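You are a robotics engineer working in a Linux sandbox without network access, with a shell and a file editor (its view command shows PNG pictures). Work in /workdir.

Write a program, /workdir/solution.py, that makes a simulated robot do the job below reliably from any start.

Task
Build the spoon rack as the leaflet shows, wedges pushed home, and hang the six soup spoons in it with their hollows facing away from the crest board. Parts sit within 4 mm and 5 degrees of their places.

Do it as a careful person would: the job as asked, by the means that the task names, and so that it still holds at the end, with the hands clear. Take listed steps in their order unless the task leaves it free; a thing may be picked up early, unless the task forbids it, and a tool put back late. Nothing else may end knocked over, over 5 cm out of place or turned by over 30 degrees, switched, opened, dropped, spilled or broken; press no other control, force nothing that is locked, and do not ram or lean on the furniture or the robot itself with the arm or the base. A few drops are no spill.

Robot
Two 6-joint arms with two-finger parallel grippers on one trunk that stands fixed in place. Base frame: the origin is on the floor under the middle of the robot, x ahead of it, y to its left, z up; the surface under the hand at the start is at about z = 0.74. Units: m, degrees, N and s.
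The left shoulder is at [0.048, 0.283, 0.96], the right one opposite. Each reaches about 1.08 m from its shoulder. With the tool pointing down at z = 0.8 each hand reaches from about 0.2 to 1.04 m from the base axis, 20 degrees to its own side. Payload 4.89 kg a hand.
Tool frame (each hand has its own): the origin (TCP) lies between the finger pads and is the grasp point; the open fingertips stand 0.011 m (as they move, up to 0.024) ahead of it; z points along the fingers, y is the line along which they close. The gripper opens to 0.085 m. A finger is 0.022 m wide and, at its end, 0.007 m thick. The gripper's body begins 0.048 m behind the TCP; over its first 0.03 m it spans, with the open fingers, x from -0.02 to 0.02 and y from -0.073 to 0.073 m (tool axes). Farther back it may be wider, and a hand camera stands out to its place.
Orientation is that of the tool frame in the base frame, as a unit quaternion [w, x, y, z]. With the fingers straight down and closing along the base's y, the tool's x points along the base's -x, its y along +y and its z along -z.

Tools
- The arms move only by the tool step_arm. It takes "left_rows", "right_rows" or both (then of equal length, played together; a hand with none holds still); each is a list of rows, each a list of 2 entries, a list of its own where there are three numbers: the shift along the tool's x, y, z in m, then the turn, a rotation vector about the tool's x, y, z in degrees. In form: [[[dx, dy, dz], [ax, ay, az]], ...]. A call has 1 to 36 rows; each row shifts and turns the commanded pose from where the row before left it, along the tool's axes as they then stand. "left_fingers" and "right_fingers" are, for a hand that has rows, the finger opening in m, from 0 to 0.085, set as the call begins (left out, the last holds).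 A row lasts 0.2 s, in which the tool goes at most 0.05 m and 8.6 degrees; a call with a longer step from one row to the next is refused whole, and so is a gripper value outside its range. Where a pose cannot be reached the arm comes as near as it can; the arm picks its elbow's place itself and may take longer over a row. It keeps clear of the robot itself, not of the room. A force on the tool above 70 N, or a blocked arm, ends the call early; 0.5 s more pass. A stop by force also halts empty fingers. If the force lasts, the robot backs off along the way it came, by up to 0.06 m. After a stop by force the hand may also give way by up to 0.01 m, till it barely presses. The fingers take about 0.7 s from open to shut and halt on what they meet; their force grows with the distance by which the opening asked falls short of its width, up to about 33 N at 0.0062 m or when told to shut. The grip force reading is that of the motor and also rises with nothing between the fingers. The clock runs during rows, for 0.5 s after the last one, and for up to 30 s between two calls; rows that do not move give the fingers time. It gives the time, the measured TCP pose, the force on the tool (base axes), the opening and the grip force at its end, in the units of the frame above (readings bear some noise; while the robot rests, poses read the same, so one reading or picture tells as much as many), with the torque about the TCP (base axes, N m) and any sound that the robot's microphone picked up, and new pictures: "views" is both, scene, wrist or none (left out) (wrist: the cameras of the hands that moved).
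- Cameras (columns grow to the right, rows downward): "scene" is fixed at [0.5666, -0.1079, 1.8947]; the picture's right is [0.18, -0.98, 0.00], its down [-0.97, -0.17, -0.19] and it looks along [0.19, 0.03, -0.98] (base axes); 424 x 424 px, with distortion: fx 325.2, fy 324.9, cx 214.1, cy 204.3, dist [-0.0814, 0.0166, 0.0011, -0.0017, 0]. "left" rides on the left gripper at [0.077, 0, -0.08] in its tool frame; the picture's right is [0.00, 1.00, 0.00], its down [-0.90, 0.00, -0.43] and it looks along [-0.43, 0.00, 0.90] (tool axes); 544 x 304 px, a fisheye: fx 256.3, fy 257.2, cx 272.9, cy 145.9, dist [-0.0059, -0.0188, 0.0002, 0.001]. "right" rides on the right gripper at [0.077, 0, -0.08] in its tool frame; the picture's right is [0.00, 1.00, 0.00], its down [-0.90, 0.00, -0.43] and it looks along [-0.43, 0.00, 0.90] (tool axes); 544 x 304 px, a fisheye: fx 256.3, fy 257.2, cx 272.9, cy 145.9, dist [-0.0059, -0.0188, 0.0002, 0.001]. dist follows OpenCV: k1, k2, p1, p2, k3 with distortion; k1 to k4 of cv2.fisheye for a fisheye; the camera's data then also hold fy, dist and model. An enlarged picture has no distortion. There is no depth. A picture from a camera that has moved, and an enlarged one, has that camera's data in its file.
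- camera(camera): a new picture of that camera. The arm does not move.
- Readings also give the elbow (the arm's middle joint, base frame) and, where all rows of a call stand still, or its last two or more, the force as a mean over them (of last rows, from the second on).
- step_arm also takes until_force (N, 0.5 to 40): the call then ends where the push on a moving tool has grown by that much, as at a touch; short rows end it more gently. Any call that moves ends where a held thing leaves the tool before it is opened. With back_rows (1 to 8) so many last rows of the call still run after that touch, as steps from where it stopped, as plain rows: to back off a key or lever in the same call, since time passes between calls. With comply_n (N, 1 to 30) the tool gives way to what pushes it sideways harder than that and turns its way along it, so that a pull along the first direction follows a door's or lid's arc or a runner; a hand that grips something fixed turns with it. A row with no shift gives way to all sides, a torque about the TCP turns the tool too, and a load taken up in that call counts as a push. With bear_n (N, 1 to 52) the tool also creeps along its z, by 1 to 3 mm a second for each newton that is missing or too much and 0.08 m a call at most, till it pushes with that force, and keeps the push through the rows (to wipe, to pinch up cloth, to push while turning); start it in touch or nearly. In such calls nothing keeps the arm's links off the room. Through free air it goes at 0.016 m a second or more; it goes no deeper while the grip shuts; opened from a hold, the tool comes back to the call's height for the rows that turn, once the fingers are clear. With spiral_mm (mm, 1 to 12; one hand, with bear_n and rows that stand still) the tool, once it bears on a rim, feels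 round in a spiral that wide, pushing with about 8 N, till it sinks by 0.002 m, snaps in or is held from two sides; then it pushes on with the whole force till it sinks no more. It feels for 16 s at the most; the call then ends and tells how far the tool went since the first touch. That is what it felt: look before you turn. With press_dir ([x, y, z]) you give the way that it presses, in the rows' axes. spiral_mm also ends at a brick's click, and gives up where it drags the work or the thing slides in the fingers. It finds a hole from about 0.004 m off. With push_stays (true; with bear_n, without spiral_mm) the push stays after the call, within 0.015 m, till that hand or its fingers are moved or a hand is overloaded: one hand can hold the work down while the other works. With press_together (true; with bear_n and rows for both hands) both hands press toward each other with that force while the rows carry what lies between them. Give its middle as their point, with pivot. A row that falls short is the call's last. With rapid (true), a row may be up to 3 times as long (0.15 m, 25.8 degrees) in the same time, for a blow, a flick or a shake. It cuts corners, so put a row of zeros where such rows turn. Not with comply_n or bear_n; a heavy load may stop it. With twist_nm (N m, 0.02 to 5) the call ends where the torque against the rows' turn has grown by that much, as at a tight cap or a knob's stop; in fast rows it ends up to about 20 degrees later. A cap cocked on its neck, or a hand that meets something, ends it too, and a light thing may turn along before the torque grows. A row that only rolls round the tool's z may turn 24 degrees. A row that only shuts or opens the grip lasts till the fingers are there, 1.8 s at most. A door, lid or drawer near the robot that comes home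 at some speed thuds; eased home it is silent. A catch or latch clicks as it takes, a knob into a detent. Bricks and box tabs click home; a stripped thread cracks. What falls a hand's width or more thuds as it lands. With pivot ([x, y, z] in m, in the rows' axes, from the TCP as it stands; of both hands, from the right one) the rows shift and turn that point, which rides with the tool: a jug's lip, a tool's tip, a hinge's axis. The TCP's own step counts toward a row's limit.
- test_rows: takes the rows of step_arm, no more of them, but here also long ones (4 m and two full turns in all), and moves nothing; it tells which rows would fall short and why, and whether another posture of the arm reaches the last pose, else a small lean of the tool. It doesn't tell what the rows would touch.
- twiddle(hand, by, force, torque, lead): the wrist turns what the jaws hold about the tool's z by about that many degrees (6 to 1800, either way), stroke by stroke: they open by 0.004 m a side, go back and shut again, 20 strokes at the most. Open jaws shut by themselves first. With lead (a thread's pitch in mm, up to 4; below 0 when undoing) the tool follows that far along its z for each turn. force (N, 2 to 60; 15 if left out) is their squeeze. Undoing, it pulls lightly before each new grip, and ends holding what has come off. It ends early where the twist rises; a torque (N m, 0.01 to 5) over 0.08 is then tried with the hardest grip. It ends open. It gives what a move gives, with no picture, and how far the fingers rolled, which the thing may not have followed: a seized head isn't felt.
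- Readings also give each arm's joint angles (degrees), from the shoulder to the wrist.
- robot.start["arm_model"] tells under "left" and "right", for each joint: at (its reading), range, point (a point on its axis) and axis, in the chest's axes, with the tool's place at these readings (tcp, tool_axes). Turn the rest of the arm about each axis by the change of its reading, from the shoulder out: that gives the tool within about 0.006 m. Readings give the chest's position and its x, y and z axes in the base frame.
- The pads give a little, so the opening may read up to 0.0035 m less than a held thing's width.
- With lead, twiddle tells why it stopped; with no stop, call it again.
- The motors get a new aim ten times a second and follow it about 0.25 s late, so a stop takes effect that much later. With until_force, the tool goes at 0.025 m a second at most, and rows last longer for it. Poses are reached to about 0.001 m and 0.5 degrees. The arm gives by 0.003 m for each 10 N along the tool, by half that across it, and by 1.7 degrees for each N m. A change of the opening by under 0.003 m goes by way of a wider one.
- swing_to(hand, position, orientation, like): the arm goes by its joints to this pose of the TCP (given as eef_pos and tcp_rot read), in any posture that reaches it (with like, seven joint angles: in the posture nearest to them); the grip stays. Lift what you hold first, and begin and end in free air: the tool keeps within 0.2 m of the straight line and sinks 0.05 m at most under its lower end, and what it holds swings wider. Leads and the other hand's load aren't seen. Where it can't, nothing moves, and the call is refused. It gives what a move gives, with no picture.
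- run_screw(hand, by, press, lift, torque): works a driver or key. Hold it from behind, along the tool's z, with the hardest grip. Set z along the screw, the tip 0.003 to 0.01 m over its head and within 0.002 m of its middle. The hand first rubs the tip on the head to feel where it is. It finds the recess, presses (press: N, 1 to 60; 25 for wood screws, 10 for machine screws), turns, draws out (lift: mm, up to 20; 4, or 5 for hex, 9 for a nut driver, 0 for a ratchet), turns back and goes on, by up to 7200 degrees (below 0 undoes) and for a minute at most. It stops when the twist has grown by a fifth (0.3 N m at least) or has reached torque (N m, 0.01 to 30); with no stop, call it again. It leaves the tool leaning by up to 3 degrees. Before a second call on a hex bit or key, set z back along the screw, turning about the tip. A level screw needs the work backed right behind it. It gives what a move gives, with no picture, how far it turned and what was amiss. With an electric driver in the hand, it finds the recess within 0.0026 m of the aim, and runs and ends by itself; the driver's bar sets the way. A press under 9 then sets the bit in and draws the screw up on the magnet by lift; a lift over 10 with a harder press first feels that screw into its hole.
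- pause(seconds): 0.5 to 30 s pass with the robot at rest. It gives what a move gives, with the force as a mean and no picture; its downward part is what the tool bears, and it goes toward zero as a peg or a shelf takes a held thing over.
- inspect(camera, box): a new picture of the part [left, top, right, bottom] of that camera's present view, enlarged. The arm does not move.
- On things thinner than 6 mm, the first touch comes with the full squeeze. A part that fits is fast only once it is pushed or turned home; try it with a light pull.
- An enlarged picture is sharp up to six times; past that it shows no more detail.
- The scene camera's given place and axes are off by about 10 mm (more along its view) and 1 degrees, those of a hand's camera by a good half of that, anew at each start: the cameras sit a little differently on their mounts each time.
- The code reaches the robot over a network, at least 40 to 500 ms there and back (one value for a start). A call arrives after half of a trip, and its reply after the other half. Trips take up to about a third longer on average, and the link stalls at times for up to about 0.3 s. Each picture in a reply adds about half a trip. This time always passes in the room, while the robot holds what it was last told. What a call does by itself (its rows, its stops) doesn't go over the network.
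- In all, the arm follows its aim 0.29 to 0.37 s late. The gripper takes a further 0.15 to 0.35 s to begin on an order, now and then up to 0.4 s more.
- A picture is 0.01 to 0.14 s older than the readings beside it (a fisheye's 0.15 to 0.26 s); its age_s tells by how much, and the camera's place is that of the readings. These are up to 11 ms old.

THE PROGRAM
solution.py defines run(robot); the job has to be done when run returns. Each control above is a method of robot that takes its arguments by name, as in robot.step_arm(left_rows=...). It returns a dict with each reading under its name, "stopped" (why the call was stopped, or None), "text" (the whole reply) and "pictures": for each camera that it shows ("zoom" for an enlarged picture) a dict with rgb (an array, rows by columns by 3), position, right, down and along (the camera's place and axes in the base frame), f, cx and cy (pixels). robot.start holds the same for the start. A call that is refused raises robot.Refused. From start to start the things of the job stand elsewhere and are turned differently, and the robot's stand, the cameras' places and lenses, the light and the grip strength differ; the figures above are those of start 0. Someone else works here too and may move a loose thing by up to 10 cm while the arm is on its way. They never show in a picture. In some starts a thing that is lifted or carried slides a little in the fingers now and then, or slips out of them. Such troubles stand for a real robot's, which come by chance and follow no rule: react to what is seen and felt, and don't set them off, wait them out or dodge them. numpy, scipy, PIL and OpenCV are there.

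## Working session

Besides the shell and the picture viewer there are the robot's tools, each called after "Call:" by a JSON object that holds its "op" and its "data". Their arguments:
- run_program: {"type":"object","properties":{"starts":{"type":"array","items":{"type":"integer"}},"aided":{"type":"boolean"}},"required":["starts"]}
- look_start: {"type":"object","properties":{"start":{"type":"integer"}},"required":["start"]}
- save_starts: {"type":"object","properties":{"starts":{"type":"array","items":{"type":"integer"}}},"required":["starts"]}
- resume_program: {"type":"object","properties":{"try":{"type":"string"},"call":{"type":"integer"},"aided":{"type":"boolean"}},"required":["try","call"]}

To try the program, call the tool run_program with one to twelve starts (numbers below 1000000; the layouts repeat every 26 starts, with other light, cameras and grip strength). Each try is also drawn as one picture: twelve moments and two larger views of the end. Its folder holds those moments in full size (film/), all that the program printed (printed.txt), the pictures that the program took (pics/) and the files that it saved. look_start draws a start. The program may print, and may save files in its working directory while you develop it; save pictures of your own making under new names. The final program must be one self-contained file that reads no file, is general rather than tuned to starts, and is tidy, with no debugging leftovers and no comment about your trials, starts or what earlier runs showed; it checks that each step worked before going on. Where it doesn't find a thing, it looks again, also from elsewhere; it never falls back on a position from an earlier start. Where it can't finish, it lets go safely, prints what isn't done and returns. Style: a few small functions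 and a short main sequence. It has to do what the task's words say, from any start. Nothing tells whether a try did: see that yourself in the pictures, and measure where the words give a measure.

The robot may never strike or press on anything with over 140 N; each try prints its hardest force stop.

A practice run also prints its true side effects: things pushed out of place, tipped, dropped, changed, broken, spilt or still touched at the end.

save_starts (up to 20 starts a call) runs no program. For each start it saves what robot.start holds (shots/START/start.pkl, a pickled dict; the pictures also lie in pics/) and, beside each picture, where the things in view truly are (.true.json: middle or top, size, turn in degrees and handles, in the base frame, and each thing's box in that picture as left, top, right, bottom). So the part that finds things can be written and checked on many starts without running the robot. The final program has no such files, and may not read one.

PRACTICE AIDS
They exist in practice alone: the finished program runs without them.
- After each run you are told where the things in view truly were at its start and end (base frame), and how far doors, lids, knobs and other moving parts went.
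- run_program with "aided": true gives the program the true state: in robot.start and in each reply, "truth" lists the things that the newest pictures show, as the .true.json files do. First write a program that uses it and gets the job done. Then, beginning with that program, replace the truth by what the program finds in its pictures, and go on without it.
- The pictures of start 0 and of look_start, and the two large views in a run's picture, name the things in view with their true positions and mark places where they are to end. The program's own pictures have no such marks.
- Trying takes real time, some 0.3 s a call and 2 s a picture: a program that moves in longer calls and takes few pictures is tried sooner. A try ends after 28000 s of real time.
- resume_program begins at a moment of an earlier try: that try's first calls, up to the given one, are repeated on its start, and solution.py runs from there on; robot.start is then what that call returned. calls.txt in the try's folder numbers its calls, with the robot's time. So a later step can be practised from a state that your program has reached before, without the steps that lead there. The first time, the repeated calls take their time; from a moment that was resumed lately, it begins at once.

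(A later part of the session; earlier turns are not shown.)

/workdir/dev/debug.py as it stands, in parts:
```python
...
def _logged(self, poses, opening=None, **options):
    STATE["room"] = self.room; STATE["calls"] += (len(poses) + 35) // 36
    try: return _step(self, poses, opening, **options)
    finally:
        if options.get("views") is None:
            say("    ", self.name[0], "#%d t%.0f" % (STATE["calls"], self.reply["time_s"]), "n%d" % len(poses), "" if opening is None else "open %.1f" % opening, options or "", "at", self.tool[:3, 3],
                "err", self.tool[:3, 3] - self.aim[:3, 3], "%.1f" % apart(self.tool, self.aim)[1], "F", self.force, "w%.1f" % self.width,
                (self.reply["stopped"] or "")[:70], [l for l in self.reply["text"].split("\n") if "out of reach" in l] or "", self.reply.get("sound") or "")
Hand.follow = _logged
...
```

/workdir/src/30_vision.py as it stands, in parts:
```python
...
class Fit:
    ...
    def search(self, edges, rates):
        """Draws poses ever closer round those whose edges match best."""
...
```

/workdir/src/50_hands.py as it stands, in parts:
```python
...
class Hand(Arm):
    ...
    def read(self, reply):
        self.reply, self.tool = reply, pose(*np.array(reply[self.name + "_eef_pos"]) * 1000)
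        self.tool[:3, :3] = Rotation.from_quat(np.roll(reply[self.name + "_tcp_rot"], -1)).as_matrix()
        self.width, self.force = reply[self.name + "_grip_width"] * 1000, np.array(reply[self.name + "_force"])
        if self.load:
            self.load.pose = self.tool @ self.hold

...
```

View /workdir/runs/017_start12/film.png

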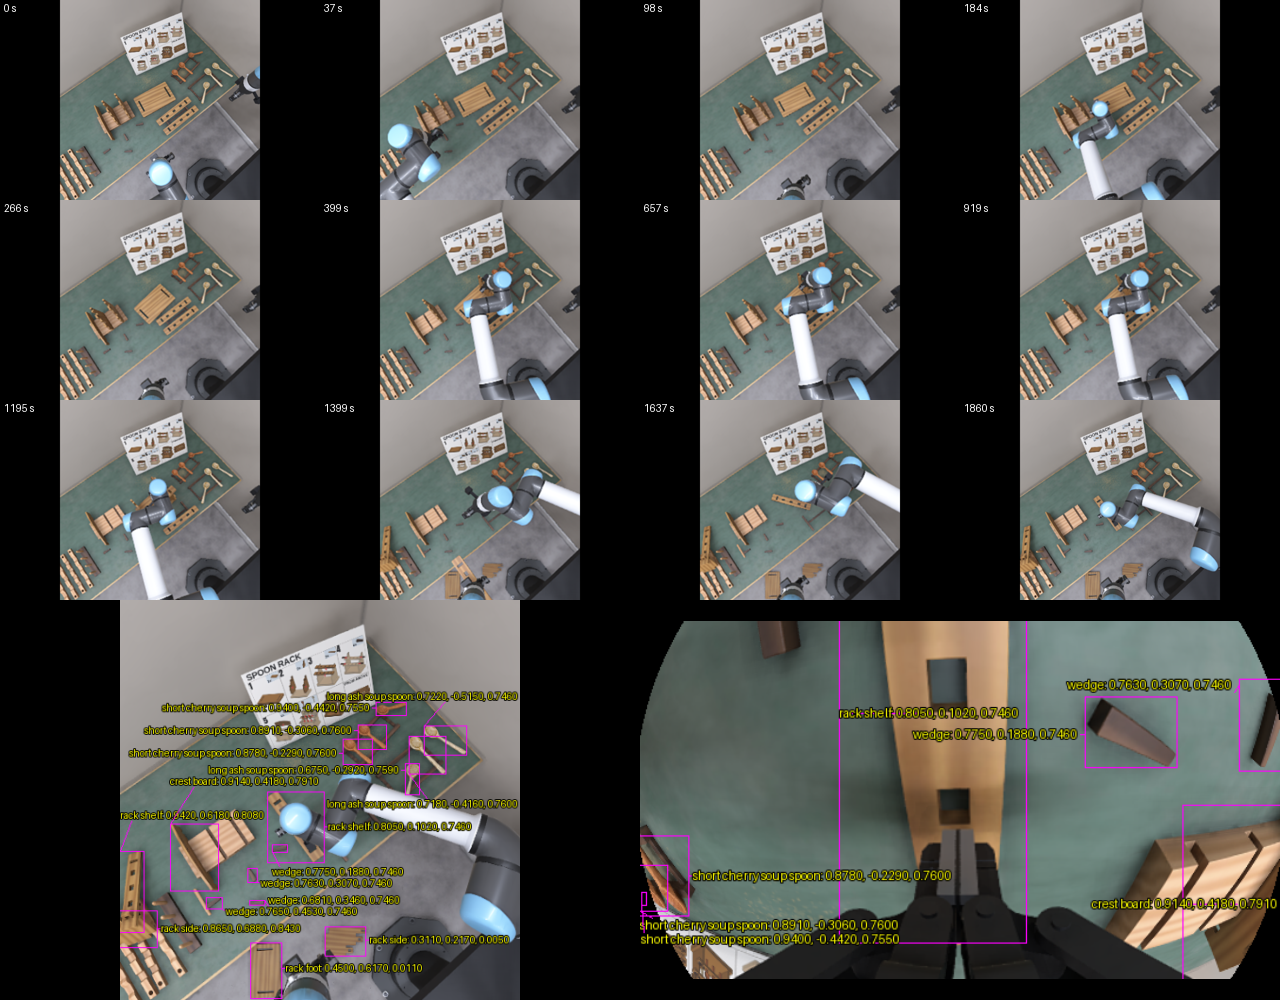

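```bash
cd /workdir; cut -c1-170 runs/017_start12/log.txt | awk '/== fill 0 a side #77/{f=1} f' | grep -vE "^     [lr] #[0-9]+ t[0-9]+ n[0-9]+   at" | sed -e 's/stopped in row/SIR/' -e "s/{'until_force'://" | awk '/SIR/{k++; if(k%4!=1) next} {print}' | sed -n '8,110p' | cut -c1-150
```

```text
     l #86 t323 n5   5} at [927.8 343.8 909.1] err [ 1.7  0.7 -1. ] 0.3 F [ 0.2 -0.9  0.3] w34.5   
     l #88 t327 n1 open 0.0  at [926.4 342.6 910.2] err [ 1.3 -0.3 -0.1] 0.7 F [-0.4 -2.1  0.2] w10.1   
 - insert  #89 cpu152
   fit side [36] sup 0.82 seen 100 [ 2.9 -0.2  0.4  0.4 -1.7  0.2] TRUE-belief [-3.7 -0.   1. ] yaw -0.1 tilt 1/2
   fit foot [36] sup 0.92 seen 191 [ 0.4 -1.3  0.  -0.   0.  -0.1] TRUE-belief [ 1.6 -0.5 -0.5] yaw -0.3 tilt 0/0
     l #93 t344 n15   10} at [844.  -72.7 925.3] err [-0.5 -0.6 -0. ] 0.2 F [-0.1 -0.1  0.6] w10.1 SIR 7 (left hand): the force on the tool chan
     l #111 t375 n15   10} at [845.5 -71.9 922.7] err [-0.9  1.6 -0.2] 0.3 F [-0.2 -0.1  0.1] w10.1 SIR 9 (left hand): the force on the tool cha
     l #123 t399 n15   10} at [840.1 -73.2 919.6] err [-0.9 -0.2  0.2] 0.1 F [ 1.   0.4 -0.2] w10.1 SIR 10 (left hand): the force on the tool ch
!! TROUBLE a side did not go in
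== review  #124 cpu159
== fill 0 a side #140 cpu234
 - insert  #140 cpu234
   fit side [44] sup 0.82 seen 95 [ 2.3 -0.3 -2.2  0.3 -0.4  0.3] TRUE-belief [-3.8 -0.7 -0.1] yaw 0.9 tilt 2/1
   fit foot [44] sup 0.91 seen 196 [ 0.1 -0.7  0.  -0.   0.  -0.1] TRUE-belief [ 1.  -0.9 -0.5] yaw -0.3 tilt 0/0
     l #155 t489 n15   10} at [844.6 -69.7 925.2] err [-2.3  0.1  0.1] 0.4 F [ 0.3 -0.3  0.2] w10.1 SIR 7 (left hand): the force on the tool cha
     l #170 t559 n15   10} at [850.7 -71.5 916.8] err [-1.9 -1.6 -0.1] 0.3 F [-0.7  0.3 -0.6] w10.1 SIR 12 (left hand): the force on the tool ch
!! TROUBLE a side did not go in
== review  #176 cpu259
== fill 0 a side #192 cpu283
 - insert  #192 cpu283
   fit side [52] sup 0.83 seen 99 [ 2.8 -0.2  0.4  0.3  0.6  0.2] TRUE-belief [-4.   0.  -0.1] yaw -0.1 tilt 3/1
   fit foot [52] sup 0.95 seen 193 [ 0.1 -1.   0.  -0.   0.  -0. ] TRUE-belief [ 1.3 -0.6 -0.5] yaw -0.4 tilt 0/0
     l #201 t680 n15   10} at [843.6 -72.2 922.1] err [ 0.  -0.2  0.1] 0.1 F [ 0.  -0.7 -1.7] w10.1 SIR 9 (left hand): the force on the tool cha
     l #216 t720 n15   10} at [842.3 -73.3 919.7] err [-0.2 -0.3 -0.1] 0.1 F [-0.1 -0.9  0.2] w10.1 SIR 10 (left hand): the force on the tool ch
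!! TROUBLE a side did not go in
== review  #229 cpu284
== fill 0 a side #244 cpu305
 - insert  #244 cpu305
   fit side [60] sup 0.79 seen 83 [-0.7 -0.3 -0.6  0.3  8.1  0.3] TRUE-belief [-4.9  0.2  1. ] yaw 0.1 tilt 11/8
   fit foot [60] sup 0.91 seen 194 [ 0.2 -0.8  0.  -0.   0.  -0.2] TRUE-belief [ 1.4 -0.7 -0.5] yaw -0.2 tilt 0/0
     l #254 t854 n15   10} at [849.  -70.9 916.4] err [-0.2  1.2  0.1] 0.5 F [ 1.7 -0.8  1.8] w10.1 SIR 12 (left hand): the force on the tool ch
     l #268 t893 n15   10} at [849.2 -70.8 914.7] err [-2.1  0.6 -0.2] 0.3 F [ 0.9 -0.3 -1. ] w10.1 SIR 13 (left hand): the force on the tool ch
     l #278 t922 n1 open 20.0  at [851.6 -69.4 912.4] err [-2.8  2.3 -0.1] 0.6 F [0.3 0.5 0.8] w20.5   
 - verify  #279 cpu306
   fit foot+ [61, 62] sup 0.55 seen 741 [-0.   0.8  0.  -0.   0.   0.4] TRUE-belief [ 0.6  0.2 -0.5] yaw -0.6 tilt 0/0
   fit side [61, 62] sup 0.31 seen 399 [ 0.7 -2.9 -0.1 -0.4  0.9 -0.5] TRUE-belief [ 37.7   4.9 -14.7] yaw -0.1 tilt 70/1
  TRUE rack: si[100.3  37.1  71. ] y0 t70
== fill 1 a side #282 cpu307
 - locate side [911.9 259.  852. ] #282 cpu308
   fit stand+ [63, 64] sup 0.61 seen 957 [ 0.2 -0.2  0.  -0.   0.  -0. ] 
   fit side [63, 64] sup 0.41 seen 511 [-0.2  0.4 -0.  -0.   0.1  0. ] TRUE-belief [-0.1  4.9  0. ] yaw 0.3 tilt 3/0
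 - grasp side left w10 at[  0  17 119] lean10 tw0 cam[ 0. -1.] cost 0.0 to seat #286 cpu309
     l #287 t962 n27 open 34.0  at [914.2 259.9 948.7] err [-1.6  1.1 -0.5] 0.3 F [-1.5 -0.6 -0.1] w34.2   
   fit side [65] sup 0.33 seen 200 [ 1.6 -0.  -0.3  0.3  0.6  1. ] TRUE-belief [-0.1  6.5  0.3] yaw -0.6 tilt 3/1
     l #293 t978 n5   5} at [922.4 259.7 910. ] err [-0.1 -0.7 -0.1] 0.4 F [-0.5 -0.6 -0.4] w34.2   
     l #296 t984 n1 open 0.0  at [922.7 259.5 909.3] err [-0.2 -0.1 -0.4] 0.2 F [ 0.  -0.9  0.7] w9.9   
 - insert  #297 cpu311
   fit side [66] sup 0.74 seen 113 [-0.5 -0.1  1.8  0.5 -0.3  0.1] TRUE-belief [-0.7 -0.   1.1] yaw -0.1 tilt 1/1
   fit foot+ [66] sup 0.58 seen 543 [ 0.3 -0.4 -0.  -0.   0.  -0. ] TRUE-belief [ 0.9  0.5 -0.5] yaw -0.6 tilt 0/0
     l #306 t1015 n1 open 20.0  at [823.9 126.5 904.5] err [ 0.1 -0.7 -0. ] 0.3 F [0.9 0.3 0.4] w20.7   
 - verify  #307 cpu312
   fit foot+ [67, 68] sup 0.63 seen 1195 [ 0.3  0.6 -0.  -0.   0.  -0.4] TRUE-belief [ 0.3  0.7 -0.5] yaw -0.1 tilt 0/0
   fit side [67, 68] sup 0.77 seen 404 [-0.3 -0.2 -0.4 -0.4  0.3  0.4] TRUE-belief [ 0.6 -0.3  0.1] yaw -0.5 tilt 0/0
  TRUE rack: si[-99.6   1.1  85. ] y0 t0 si[100.3  37.1  71. ] y0 t70
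== fill 2 the lower shelf #310 cpu313
 - locate shelf [704.2 -42.6 758.4] #310 cpu315
   fit shelf [69, 70] sup 0.90 seen 626 [-0.5 -0.9  1.  -1.2  0.1 -0. ] TRUE-belief [-0.1  0.2  0.6] yaw 0.1 tilt 0/0
 - grasp shelf left w44 at[ 0  0 -5] lean0 tw0 cam[-1.  0.] cost 0.0 to seat #314 cpu318
     l #315 t1058 n15 open 58.0  at [703.5 -41.9 812.6] err [-1.3  1.2 -3.2] 0.1 F [ 0.  -1.3 -0.6] w58.6   
   fit shelf [71] sup 0.91 seen 280 [ 0.1 -0.   0.   0.  -0.4  0.1] TRUE-belief [-0.1  0.1  0.6] yaw -0.1 tilt 0/0
   fit shelf [69, 70, 71] sup 0.88 seen 907 [ 0.1  0.   0.1 -0.  -0.2  0.1] TRUE-belief [-0.   0.1  0.5] yaw -0.0 tilt 0/0
     l #319 t1068 n5   5} at [705.5 -42.8 775.7] err [ 0.5  1.5 -0.5] 0.3 F [-0.3  0.6 -0.1] w58.6   
     l #320 t1072 n1 open 0.0  at [705.6 -42.8 775.9] err [ 0.6  1.5 -0.3] 0.3 F [-0.3 -0.1  0.1] w44.0   
 - insert  #321 cpu318
   fit shelf [72] sup 0.81 seen 203 [ 0.3 -0.2  0.1 -0.2 -0.2  0.2] TRUE-belief [-0.1 -0.3  0.2] yaw 0.0 tilt 0/0
   fit foot+ [72] sup 0.70 seen 273 [-0.1 -0.6  0.  -0.   0.   0.3] TRUE-belief [ 0.8  0.7 -0.5] yaw -0.4 tilt 0/0
     l #327 t1098 n23   10} at [783.7  20.1 895.6] err [-0.2  0.4  0.1] 0.5 F [ 0.4 -0.1  0.7] w44.0 SIR 12 (left hand): the force on the tool c
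     l #344 t1146 n23   10} at [781.9  18.4 895.8] err [ 0.1 -0.4 -0.1] 0.4 F [-2.4 -2.6 -0.5] w44.0 SIR 13 (left hand): the force on the tool c
     l #363 t1195 n23   10} at [783.4  24.4 902.4] err [ 0.5 -1.   0.2] 0.2 F [-0.7 -3.9 -1.2] w44.0 SIR 10 (left hand): the force on the tool c
!! TROUBLE the lower shelf did not go in
== review  #365 cpu321
== fill 2 the lower shelf #381 cpu354
 - put_down  #381 cpu354
     l #385 t1302 n1 open 66.0  at [940.8 620.4 789.5] err [0.2 1.2 3.6] 0.5 F [-0.5 -0.5  1.3] w66.4   
 - locate shelf [629.7 -42.9 759.9] #386 cpu355
   fit shelf [80, 81] sup 0.87 seen 606 [-0.1 -0.2  0.1 -0.6 -0.2  0. ] TRUE-belief [0.1 0.  0.1] yaw -0.0 tilt 0/0
 - grasp shelf left w44 at[ 0  0 -5] lean0 tw0 cam[-1.  0.] cost 0.0 to seat #390 cpu357
     l #391 t1327 n4 open 58.0  at [628.  -40.  818.4] err [-2.2  3.2  2.1] 0.5 F [-0.6 -0.6 -0.7] w58.2   
   fit shelf [82] sup 0.89 seen 281 [ 0.1 -0.2 -0.3 -0.1 -0.2 -0. ] TRUE-belief [-0.1 -0.   0.4] yaw -0.0 tilt 0/0
   fit shelf [80, 81, 82] sup 0.88 seen 855 [ 0.  -0.1 -0.1  0.2 -0.1 -0. ] TRUE-belief [0.  0.  0.2] yaw -0.0 tilt 0/0
     l #396 t1340 n5   5} at [631.6 -43.9 775.6] err [-0.6 -1.8 -0.6] 0.3 F [-0.3  0.6 -0.5] w58.2   
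     l #398 t1345 n1 open 0.0  at [630.5 -43.2 776.6] err [-0.2 -1.9 -0.2] 0.3 F [ 0.3 -0.4 -0.1] w44.0   
 - insert  #399 cpu358
   fit shelf [83] sup 0.84 seen 204 [ 0.1 -0.1  5.7  0.3  0.1 -0. ] TRUE-belief [-0.1  0.5  0.3] yaw 0.2 tilt 0/0
   fit foot+ [83] sup 0.11 seen 284 [ 1.3  1.7  0.   0.   0.  -0.1] TRUE-belief [-372.5  591.9 -740.5] yaw 50.4 tilt 0/0
!! TROUBLE the rack is not where it was
== review  #401 cpu359
== fill 2 the lower shelf #417 cpu415
 - insert  #417 cpu415
   fit shelf [91] sup 0.83 seen 206 [-0.3  0.1  0.7  0.1 -0.4 -0.1] TRUE-belief [-0.3 -0.1  1.4] yaw 0.2 tilt 0/0
   fit foot+ [91] sup 0.25 seen 314 [ 0.6  5.5  0.   0.  -0.  -0.8] TRUE-belief [-435.4  -73.  -740. ] yaw -36.9 tilt 0/0
!! TROUBLE the rack is not where it was
== review  #419 cpu415
== fill 2 the lower shelf #435 cpu475
 - put_down  #435 cpu477
     l #438 t1553 n12   3} at [849.7  36.3 768.4] err [ 0.8 -1.   0.9] 0.4 F [1.5 0.  0.4] w44.0   
     l #439 t1557 n1 open 66.0  at [849.8  36.7 768.1] err [ 0.9 -0.6  0.6] 0.5 F [ 0.2  0.2 -0.9] w66.3   
 - locate shelf [847.7  36.7 746. ] #440 cpu479
   fit shelf [99, 100] sup 0.86 seen 758 [-2.   1.   0.3  0.  -0.   0.2] TRUE-belief [ 0.1  0.  -0.3] yaw -0.5 tilt 0/0
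   fit shelf [99, 100] sup 0.86 seen 758 [ 0.  -0.1  0.   0.  -0.   0. ] TRUE-belief [ 0.2 -0.1 -0. ] yaw -0.6 tilt 0/0
 - grasp shelf right w44 at[ 0  0 -3] lean10 tw0 cam[1. 0.] cost 5.3 to [ 905.1  -57.1 -148.7] #445 cpu483
     r #446 t1593 n24 open 58.0  at [841.4  32.6 802.6] err [-0.2  1.7 -0.8] 0.4 F [-0.4 -0.1  0.1] w58.4   
   fit shelf [101] sup 0.86 seen 272 [-0.3  0.4 -0.1 -0.1  0.  -0. ] TRUE-belief [-0.3  0.1  0.1] yaw -0.6 tilt 0/0
```

```bash
cd /workdir; cat > dev/sum.py <<'E'
# compact summary of run logs: python dev/sum.py 017 [starts]
import sys,glob,re
for d in sorted(glob.glob('/workdir/runs/%s_start*'%sys.argv[1]),key=lambda d:int(d.split('start')[-1])):
    s=d.split('start')[-1]
    if sys.argv[2:] and s not in sys.argv[2:]: continue
    try: L=open(d+'/log.txt').read().split('\n')
    except OSError: continue
    out=[]; ins=False; last={}; t=0
    for l in L:
        m=re.search(r' t(\d+) n',l); t=m.group(1) if m else t
        if l.startswith('== fill'): out.append(' '+l.split()[2]+':')
        elif l.startswith('== review'): out.append('(rev)')
        elif l.startswith(' - grasp'):
            m=re.search(r'(left|right) w(\d+).*lean(\d+) tw(\d+).*cost (\S+) to (seat)?',l); out.append('%s%s%s%s'%(m.group(1)[0].upper(),m.group(3),'t' if m.group(4)!='0' else '','' if m.group(6) else '>')); ins=False
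        elif l.startswith(' - insert'): ins=True; k=0
        elif l.startswith(' - d') or l.startswith(' - verify'): ins=False
        elif ins and 'until_force' in l and "1.5}" not in l: k+=1; out.append('+' if k>1 else '')
        elif l.startswith('!!'): out.append('['+re.sub(r'\b(the|TROUBLE|cherry|ash|spoon) ?','',l[3:])[:38]+']')
        elif 'TRUE rack' in l:
            for p in re.findall(r'(\w\w)\[([^\]]*)\] y(\S+) t(\d+)',l):
                x,y,z=map(float,p[1].split()); last[p[0],round(x/50),round(y/25)]=(x,y,z,int(p[3]))
        if 'out of reach' in l and l.startswith('    '): out.append('{reach}')
        if 'thud' in l: out.append('{thud}')
    print(s,'t=%s'%t,''.join(out),L[-2][:12] if len(L)>1 else '')
    print('    we',[(abs(v[0]),v[3]) for k,v in last.items() if k[0]=='we'],'sp',[(int(v[2]),v[3]-90) for k,v in last.items() if k[0]=='sp'])
E
python dev/sum.py 017 4 9 10 11 17 18 19 21
```

```text
4 t=466  0:L20 1:L0 2:L0 3:R10(rev) 4:R50[no free way for right arm](rev)[no free way for right arm](rev) == review  #
    we [] sp []
9 t=1960  0:R30 1:L10+++ 2:R0 3:R20(rev) 4:R50 5:L50 6:L0>R10 7:[a wedge was not found](rev) 7:L0>L20 8:L60 9:R0 10:R40 11:R40++ 12:R20++ 13:R24>L40++ 14:R10>[fingers did not get hold of short ](rev) 14:R10>[fingers did not get hold of short ](rev) 14:R10>[fingers did not get hold of short ](rev) 14:[a short was not found](rev) 14:[a short was not found][SKIPPED a short ] end cpu446
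    we [(99.0, 1), (99.2, 1), (98.9, 1), (98.3, 0)] sp [(144, 0), (144, 2), (144, 0), (99, -10), (99, -17)]
10 t=382  0:L30 1:L10 2:R0 3:R20(rev) 4: == fill 4 a 
    we [] sp []
11 t=534  0:R20 1:L10 2:R0 3:R20(rev) 4:R50 5:L50 6: == fill 6 a 
    we [(101.4, 0), (95.6, 0)] sp []
17 t=1657 L16> 0:L10 1:L10 2:L0 3:L10(rev) 4:L0>R50 5:L50 6:R10 7:L10 8:L30 9:R0++ 10:R40 11:R40 12:R40 13:R12>L40 14:R36t>L40++ end cpu357
    we [(99.4, 1), (98.7, 1), (99.1, 1), (97.1, 1)] sp [(144, -1), (144, 1), (144, -1), (99, -12), (99, -17), (99, -9)]
18 t=1771 R0>R48> 0:R30+++ 1:L10 2:R0 3:R10(rev) 4:R30 5:L40 6:R0 7:L12>L20 8:L60 9:R0 10:R30 11:R24t>L40 12:L10 13:R0>L40[short slipped out of left hand](rev)[left arm was stopped: stopped in row 1](rev) 13:R40++ 14:R0>L40 end cpu360
    we [(99.0, 0), (100.4, 0), (98.3, 1), (98.2, 0)] sp [(144, 0), (144, -1), (144, -1), (99, -16), (99, -8), (99, -17)]
19 t=447 R16> 0:L20 1:L0 2:L0 3:L20(rev) 4: == fill 4 a 
    we [] sp []
21 t=1413  0:L30+ 1:L20 2:R0 3:R30(rev) 4:R50 5:L50 6:R10+ 7:L10 8:L60 9:R0 10:R40++ 11:R24t>R40 12:R10 13:R12>[fingers did not get hold of short ](rev) 13:R12>[fingers did not get hold of short ](rev) 13: == fill 13 a
    we [(100.3, 1), (97.7, 0), (99.3, 1), (96.8, 1)] sp [(144, 0), (144, 1), (144, 3), (144, 0), (98, 11)]
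```

```bash
cd /workdir; awk '/== fill 14/{f=1} f' runs/017_start9/log.txt | grep -E "fit|grasp|until|open 0|TROUBLE" | head -21| cut -c1-150; awk '/== fill 13/{f=1} f' runs/017_start21/log.txt | grep -E "fit|grasp|until|open 0|TROUBLE" | cut -c1-150
```

```text
   fit short cherry spoon [126, 127] sup 0.70 seen 250 [-0.7  1.4 -2.5 11.6  1.3  0.1] TRUE-belief [-1.2 -1.3  4.5] yaw -1.1 tilt 30/13
   fit short cherry spoon [126, 127] sup 0.69 seen 242 [-0.2  1.3  2.   0.   0.9 -0.9] TRUE-belief [ 0.1 -0.7 -0.3] yaw -0.5 tilt 30/28
   fit short cherry spoon [126, 127] sup 0.63 seen 250 [-0.7  2.6 -1.5 35.   0.6  0.2] TRUE-belief [-1.4 -1.3  4.6] yaw -0.9 tilt 30/8
 - grasp short cherry spoon right w23 at[38  0 -3] lean10 tw0 cam[ 1. -0.] cost 3.6 to [661.1 110.  -26.2] #474 cpu354
   fit short cherry spoon [128] sup 0.55 seen 134 [ 0.6 -0.5  1.4  0.2  0.1 -0.2] TRUE-belief [-0.4 -0.7  3.3] yaw -0.9 tilt 30/13
   fit short cherry spoon [126, 127, 128] sup 0.61 seen 383 [-0.  -0.   0.1  0.8  0.1  0.1] TRUE-belief [-1.2 -1.4  4.3] yaw -1.2 tilt 30/13
     r #480 t1582 n5  {'until_force': 5} at [ 912.8 -320.   777.1] err [ 0.6  0.4 -0.2] 0.3 F [-0.4 -0.1  2.2] w39.4 stopped in row 5 (right hand): th
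!! TROUBLE the fingers did not get hold of the short cherry spoon
   fit short cherry spoon [136, 137] sup 0.70 seen 254 [-0.6  1.3 -3.5 10.4  1.   0.1] TRUE-belief [-1.1 -1.3  4.5] yaw -1.1 tilt 29/12
   fit short cherry spoon [136, 137] sup 0.68 seen 246 [-0.1  0.7  1.1  0.3  0.9 -1. ] TRUE-belief [ 0.1 -0.6 -0.3] yaw -0.4 tilt 29/29
   fit short cherry spoon [136, 137] sup 0.50 seen 253 [-0.1  4.  -1.6 14.2 -0.1 -1.5] TRUE-belief [-2.6 -0.6  4.3] yaw 0.4 tilt 29/14
 - grasp short cherry spoon right w23 at[38  0 -3] lean10 tw0 cam[ 1. -0.] cost 3.6 to [661.1 110.  -26.2] #502 cpu378
   fit short cherry spoon [138] sup 0.49 seen 134 [-0.4 -0.2  0.5  0.1 -0.2 -0.2] TRUE-belief [-0.9 -1.7  4. ] yaw -0.9 tilt 29/12
   fit short cherry spoon [136, 137, 138] sup 0.63 seen 388 [-0.2  0.   0.2  0.6  0.1  0. ] TRUE-belief [-1.1 -1.5  4.3] yaw -1.1 tilt 29/12
     r #507 t1685 n5  {'until_force': 5} at [ 909.3 -318.6  772.4] err [0.6 0.8 0.5] 0.3 F [-0.2 -0.8  1.1] w39.4   
     r #509 t1689 n1 open 0.0  at [ 909.  -319.9  776.6] err [0.9 1.  5.1] 0.8 F [-1.1  0.  10.6] w11.5   
!! TROUBLE the fingers did not get hold of the short cherry spoon
   fit short cherry spoon [146, 147] sup 0.56 seen 252 [-0.2 -0.1 -0.7  8.2  0.4  0.3] TRUE-belief [-1.7 -0.5  4.4] yaw -0.0 tilt 39/8
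   fit short cherry spoon [146, 147] sup 0.64 seen 241 [ 0.8  1.1  4.4 11.4  4.5 -2.4] TRUE-belief [-0.5  0.4 -0.8] yaw -0.2 tilt 39/40
   fit short cherry spoon [146, 147] sup 0.59 seen 251 [-0.  -0.3 -0.  30.7  1.4  1.5] TRUE-belief [-1.5 -0.4  3.6] yaw -0.9 tilt 39/4
 - grasp short cherry spoon right w23 at[38  0 -3] lean10 tw0 cam[ 1. -0.] cost 3.6 to [693.1 156.2  70.2] #531 cpu413
   fit short cherry spoon [107, 108] sup 0.64 seen 249 [-0.4 -1.  -2.3 -9.5  2.4 -0.7] TRUE-belief [-0.4  0.3  0.3] yaw 0.2 tilt 13/13
   fit short cherry spoon [107, 108] sup 0.54 seen 241 [-0.6 -2.  -1.2 -7.5  0.4 -1.6] TRUE-belief [-0.5  0.7  0. ] yaw 0.6 tilt 13/23
   fit short cherry spoon [107, 108] sup 0.65 seen 249 [-0.4  0.2 -2.5 17.9  2.4 -0. ] TRUE-belief [-0.4  0.3  0.3] yaw 0.1 tilt 13/13
 - grasp short cherry spoon right w15 at[87  0 -3] lean12 tw0 cam[1. 0.] cost 4.6 to [ 715.6  285.9 -128.3] #385 cpu263
   fit short cherry spoon [109] sup 0.61 seen 114 [0.5 0.  0.7 0.1 0.3 0.1] TRUE-belief [-0.4 -0.1 -0.4] yaw 0.1 tilt 13/13
   fit short cherry spoon [107, 108, 109] sup 0.68 seen 362 [ 0.2  0.   0.2  0.4  0.4 -0. ] TRUE-belief [-0.4  0.1  0.1] yaw 0.2 tilt 13/13
     r #390 t1264 n5  {'until_force': 5} at [ 923.9 -426.2  783.9] err [0.1 0.1 0.4] 0.3 F [ 0.2 -0.2  0.2] w27.4   
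     r #391 t1266 n1 open 0.0  at [ 924.5 -425.7  786.5] err [0.7 0.6 3. ] 0.3 F [-1.4  1.5  4.1] w0.0   
!! TROUBLE the fingers did not get hold of the short cherry spoon
   fit short cherry spoon [117, 118] sup 0.73 seen 220 [-0.  -1.  -3.3 -4.6  2.1 -0.8] TRUE-belief [ 0.  -0.   0.1] yaw 0.2 tilt 11/10
   fit short cherry spoon [117, 118] sup 0.60 seen 221 [ -0.2  -1.8  -1.2 -19.9   3.3  -2.1] TRUE-belief [ 0.3  0.3 -1.2] yaw 0.3 tilt 11/11
   fit short cherry spoon [117, 118] sup 0.66 seen 219 [-0.3  0.9 -3.8 18.7  1.9 -0.3] TRUE-belief [0.2 0.1 0.6] yaw 0.2 tilt 11/13
 - grasp short cherry spoon right w15 at[87  0 -3] lean12 tw0 cam[1. 0.] cost 4.6 to [ 715.6  285.9 -128.3] #411 cpu289
   fit short cherry spoon [119] sup 0.72 seen 111 [ 0.8 -0.3  0.3 -0.1  0.  -0.4] TRUE-belief [-0.7 -0.3 -0.3] yaw 0.5 tilt 11/10
   fit short cherry spoon [117, 118, 119] sup 0.64 seen 333 [-0.  -0.  -0.1 -0.5  0.1 -0.1] TRUE-belief [0.  0.  0.2] yaw 0.3 tilt 11/10
     r #416 t1366 n5  {'until_force': 5} at [ 932.  -427.9  783.8] err [-0.2  0.7  0.3] 0.1 F [-0.3  0.   0. ] w27.0   
     r #417 t1369 n1 open 0.0  at [ 932.4 -427.6  786.7] err [0.2 1.  3.2] 0.2 F [-0.4  0.9  4.8] w0.0   
!! TROUBLE the fingers did not get hold of the short cherry spoon
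```

```bash
cd /workdir; awk '/== fill 4/{f=1} f' runs/017_start4/log.txt | head -32 | tail -22 | cut -c1-170; grep -B3 -A3 "left the tool" runs/017_start18/log.txt | cut -c1-200; ls runs/017_start21/pics | tail -3
```

```text
 - locate wedge [661.  402.3 745.7] #149 cpu115
     l #150 t438 n6   at [ 472.9  287.  1115.9] err [ 1.4  1.  -0.9] 0.3 F [ 0.1 -1.3 -0.2] w53.8   
     r #151 t446 n27   at [635.9 382.  796.2] err [ 1.6 -1.4 -1.4] 0.2 F [ 0.4  0.2 -0.7] w54.3   
     r #153 t450 n11   at [625.5 395.8 795.3] err [-0.4  0.9 -0.2] 0.2 F [ 0.1 -0.6  0.1] w54.3   
   fit wedge [50, 51] sup 0.86 seen 139 [-0.3  1.7  0.2  0.4  0.2  1. ] TRUE-belief [-0.3 -0.9  0.1] yaw -0.4 tilt 0/1
   fit wedge [50, 51] sup 0.63 seen 136 [ 0.9 -1.6  0.4 -0.5  0.2  8.2] TRUE-belief [ 0.3 -0.7 -0. ] yaw -7.6 tilt 0/0
   fit wedge [50, 51] sup 0.82 seen 139 [ 0.  -0.1 -0.   0.   0.  -0.1] TRUE-belief [-0.4 -0.8  0. ] yaw -0.3 tilt 0/0
 - grasp wedge right w13 at[-12   0   4] lean50 tw0 cam[-1.  0.] cost 0.8 to seat #154 cpu120
     r #155 t456 n11 open 29.0  at [601.8 388.8 791.5] err [ 0.9  0.1 -0.1] 0.2 F [ 0.5  0.2 -0.1] w29.0   
   fit wedge [52] sup 0.86 seen 28 [ 0.2 -0.7 -0.1  0.  -0.  -0.1] TRUE-belief [-0.7 -0.2  0.1] yaw -0.2 tilt 0/0
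   fit wedge [50, 51, 52] sup 0.81 seen 167 [-0.1 -0.  -0.   0.3  0.2  0.2] TRUE-belief [-0.3 -0.8  0. ] yaw -0.5 tilt 0/0
   fit wedge [50, 51, 52] sup 0.74 seen 167 [ 0.  -0.   0.   0.   0.  -0.1] TRUE-belief [-0.4 -0.8 -0. ] yaw -0.4 tilt 0/0
     r #157 t459 n3   at [619.8 392.9 774.4] err [ 0.2 -0.5 -0.4] 0.2 F [ 0.3 -0.3 -0.3] w29.0   
     r #158 t461 n5  {'until_force': 5} at [630.  396.  764.8] err [-0.  -0.1 -1. ] 0.2 F [-0.2 -1.1  0.3] w29.0   
     r #159 t462 n1   at [630.7 395.9 766.6] err [ 0.1 -0.3 -0.3] 0.3 F [ 0.5 -0.1 -1. ] w29.0   
     r #160 t464 n1 open 0.0  at [630.6 395.9 766.6] err [ 0.  -0.3 -0.3] 0.3 F [ 0.4 -0.1  0.8] w14.4   
     r #161 t466 n6   at [630.6 396.2 800.3] err [ 0.  -0.  -0.6] 0.2 F [ 0.   0.1 -0.1] w14.4   
 - insert  #161 cpu121
!! TROUBLE no free way for the right arm
== review  #161 cpu127
!! TROUBLE no free way for the right arm
== review  #161 cpu155
     l #477 t1485 n6   at [703.  185.8 799.7] err [ 0.   0.2 -1. ] 0.1 F [-0.5 -0.1 -1. ] w0.0   
!! TROUBLE the short cherry spoon slipped out of the left hand
== review  #477 cpu316
     l #478 t1487 n20   at [703.  186.  799.7] err [0. 0. 0.] 0.0 F [-0.7 -1.  -0.2] w0.0 stopped in row 1 (left hand): the held thing left the tool; the comman  
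!! TROUBLE the left arm was stopped: stopped in row 1 (left hand): the held thing left the tool; the commanded pose is now the measured one
== review  #478 cpu316
     l #479 t1492 n20   at [ 470.4  284.5 1115.1] err [-1.1 -1.5 -1.7] 0.4 F [0.9 0.3 0.4] w0.0   
     r #480 t1495 n6   at [ 686.  -414.8 1059.8] err [-0.7 -0.8  2.5] 0.4 F [-0.2  0.4  0.2] w44.7   
483_right.png
485_right.json
485_right.png
```

```bash
cd /workdir; ls; wc -l src/*.py dev/*; free -m; nproc
```

```text
dev
pics
runs
shots
solution.py
src
start0
tmp
   101 src/10_geometry.py
   158 src/20_shapes.py
   250 src/30_vision.py
    79 src/40_arms.py
   197 src/50_hands.py
    31 src/55_views.py
   269 src/60_plans.py
   165 src/70_survey.py
   245 src/80_tasks.py
     9 src/90_main.py
    37 dev/base0.py
     8 dev/build.sh
    87 dev/debug.py
    27 dev/e1.py
    31 dev/e2.py
    75 dev/e3.py
    28 dev/e4.py
   103 dev/exp.py
    20 dev/fake.py
    86 dev/load.py
    33 dev/s1.py
     5 dev/sub.py
    25 dev/sum.py
     7 dev/truth.py
    58 dev/vis0.py
  2134 total
               total        used        free      shared  buff/cache   available
Mem:            3987         365        3534          13         307        3621
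Swap:              0           0           0
2
```

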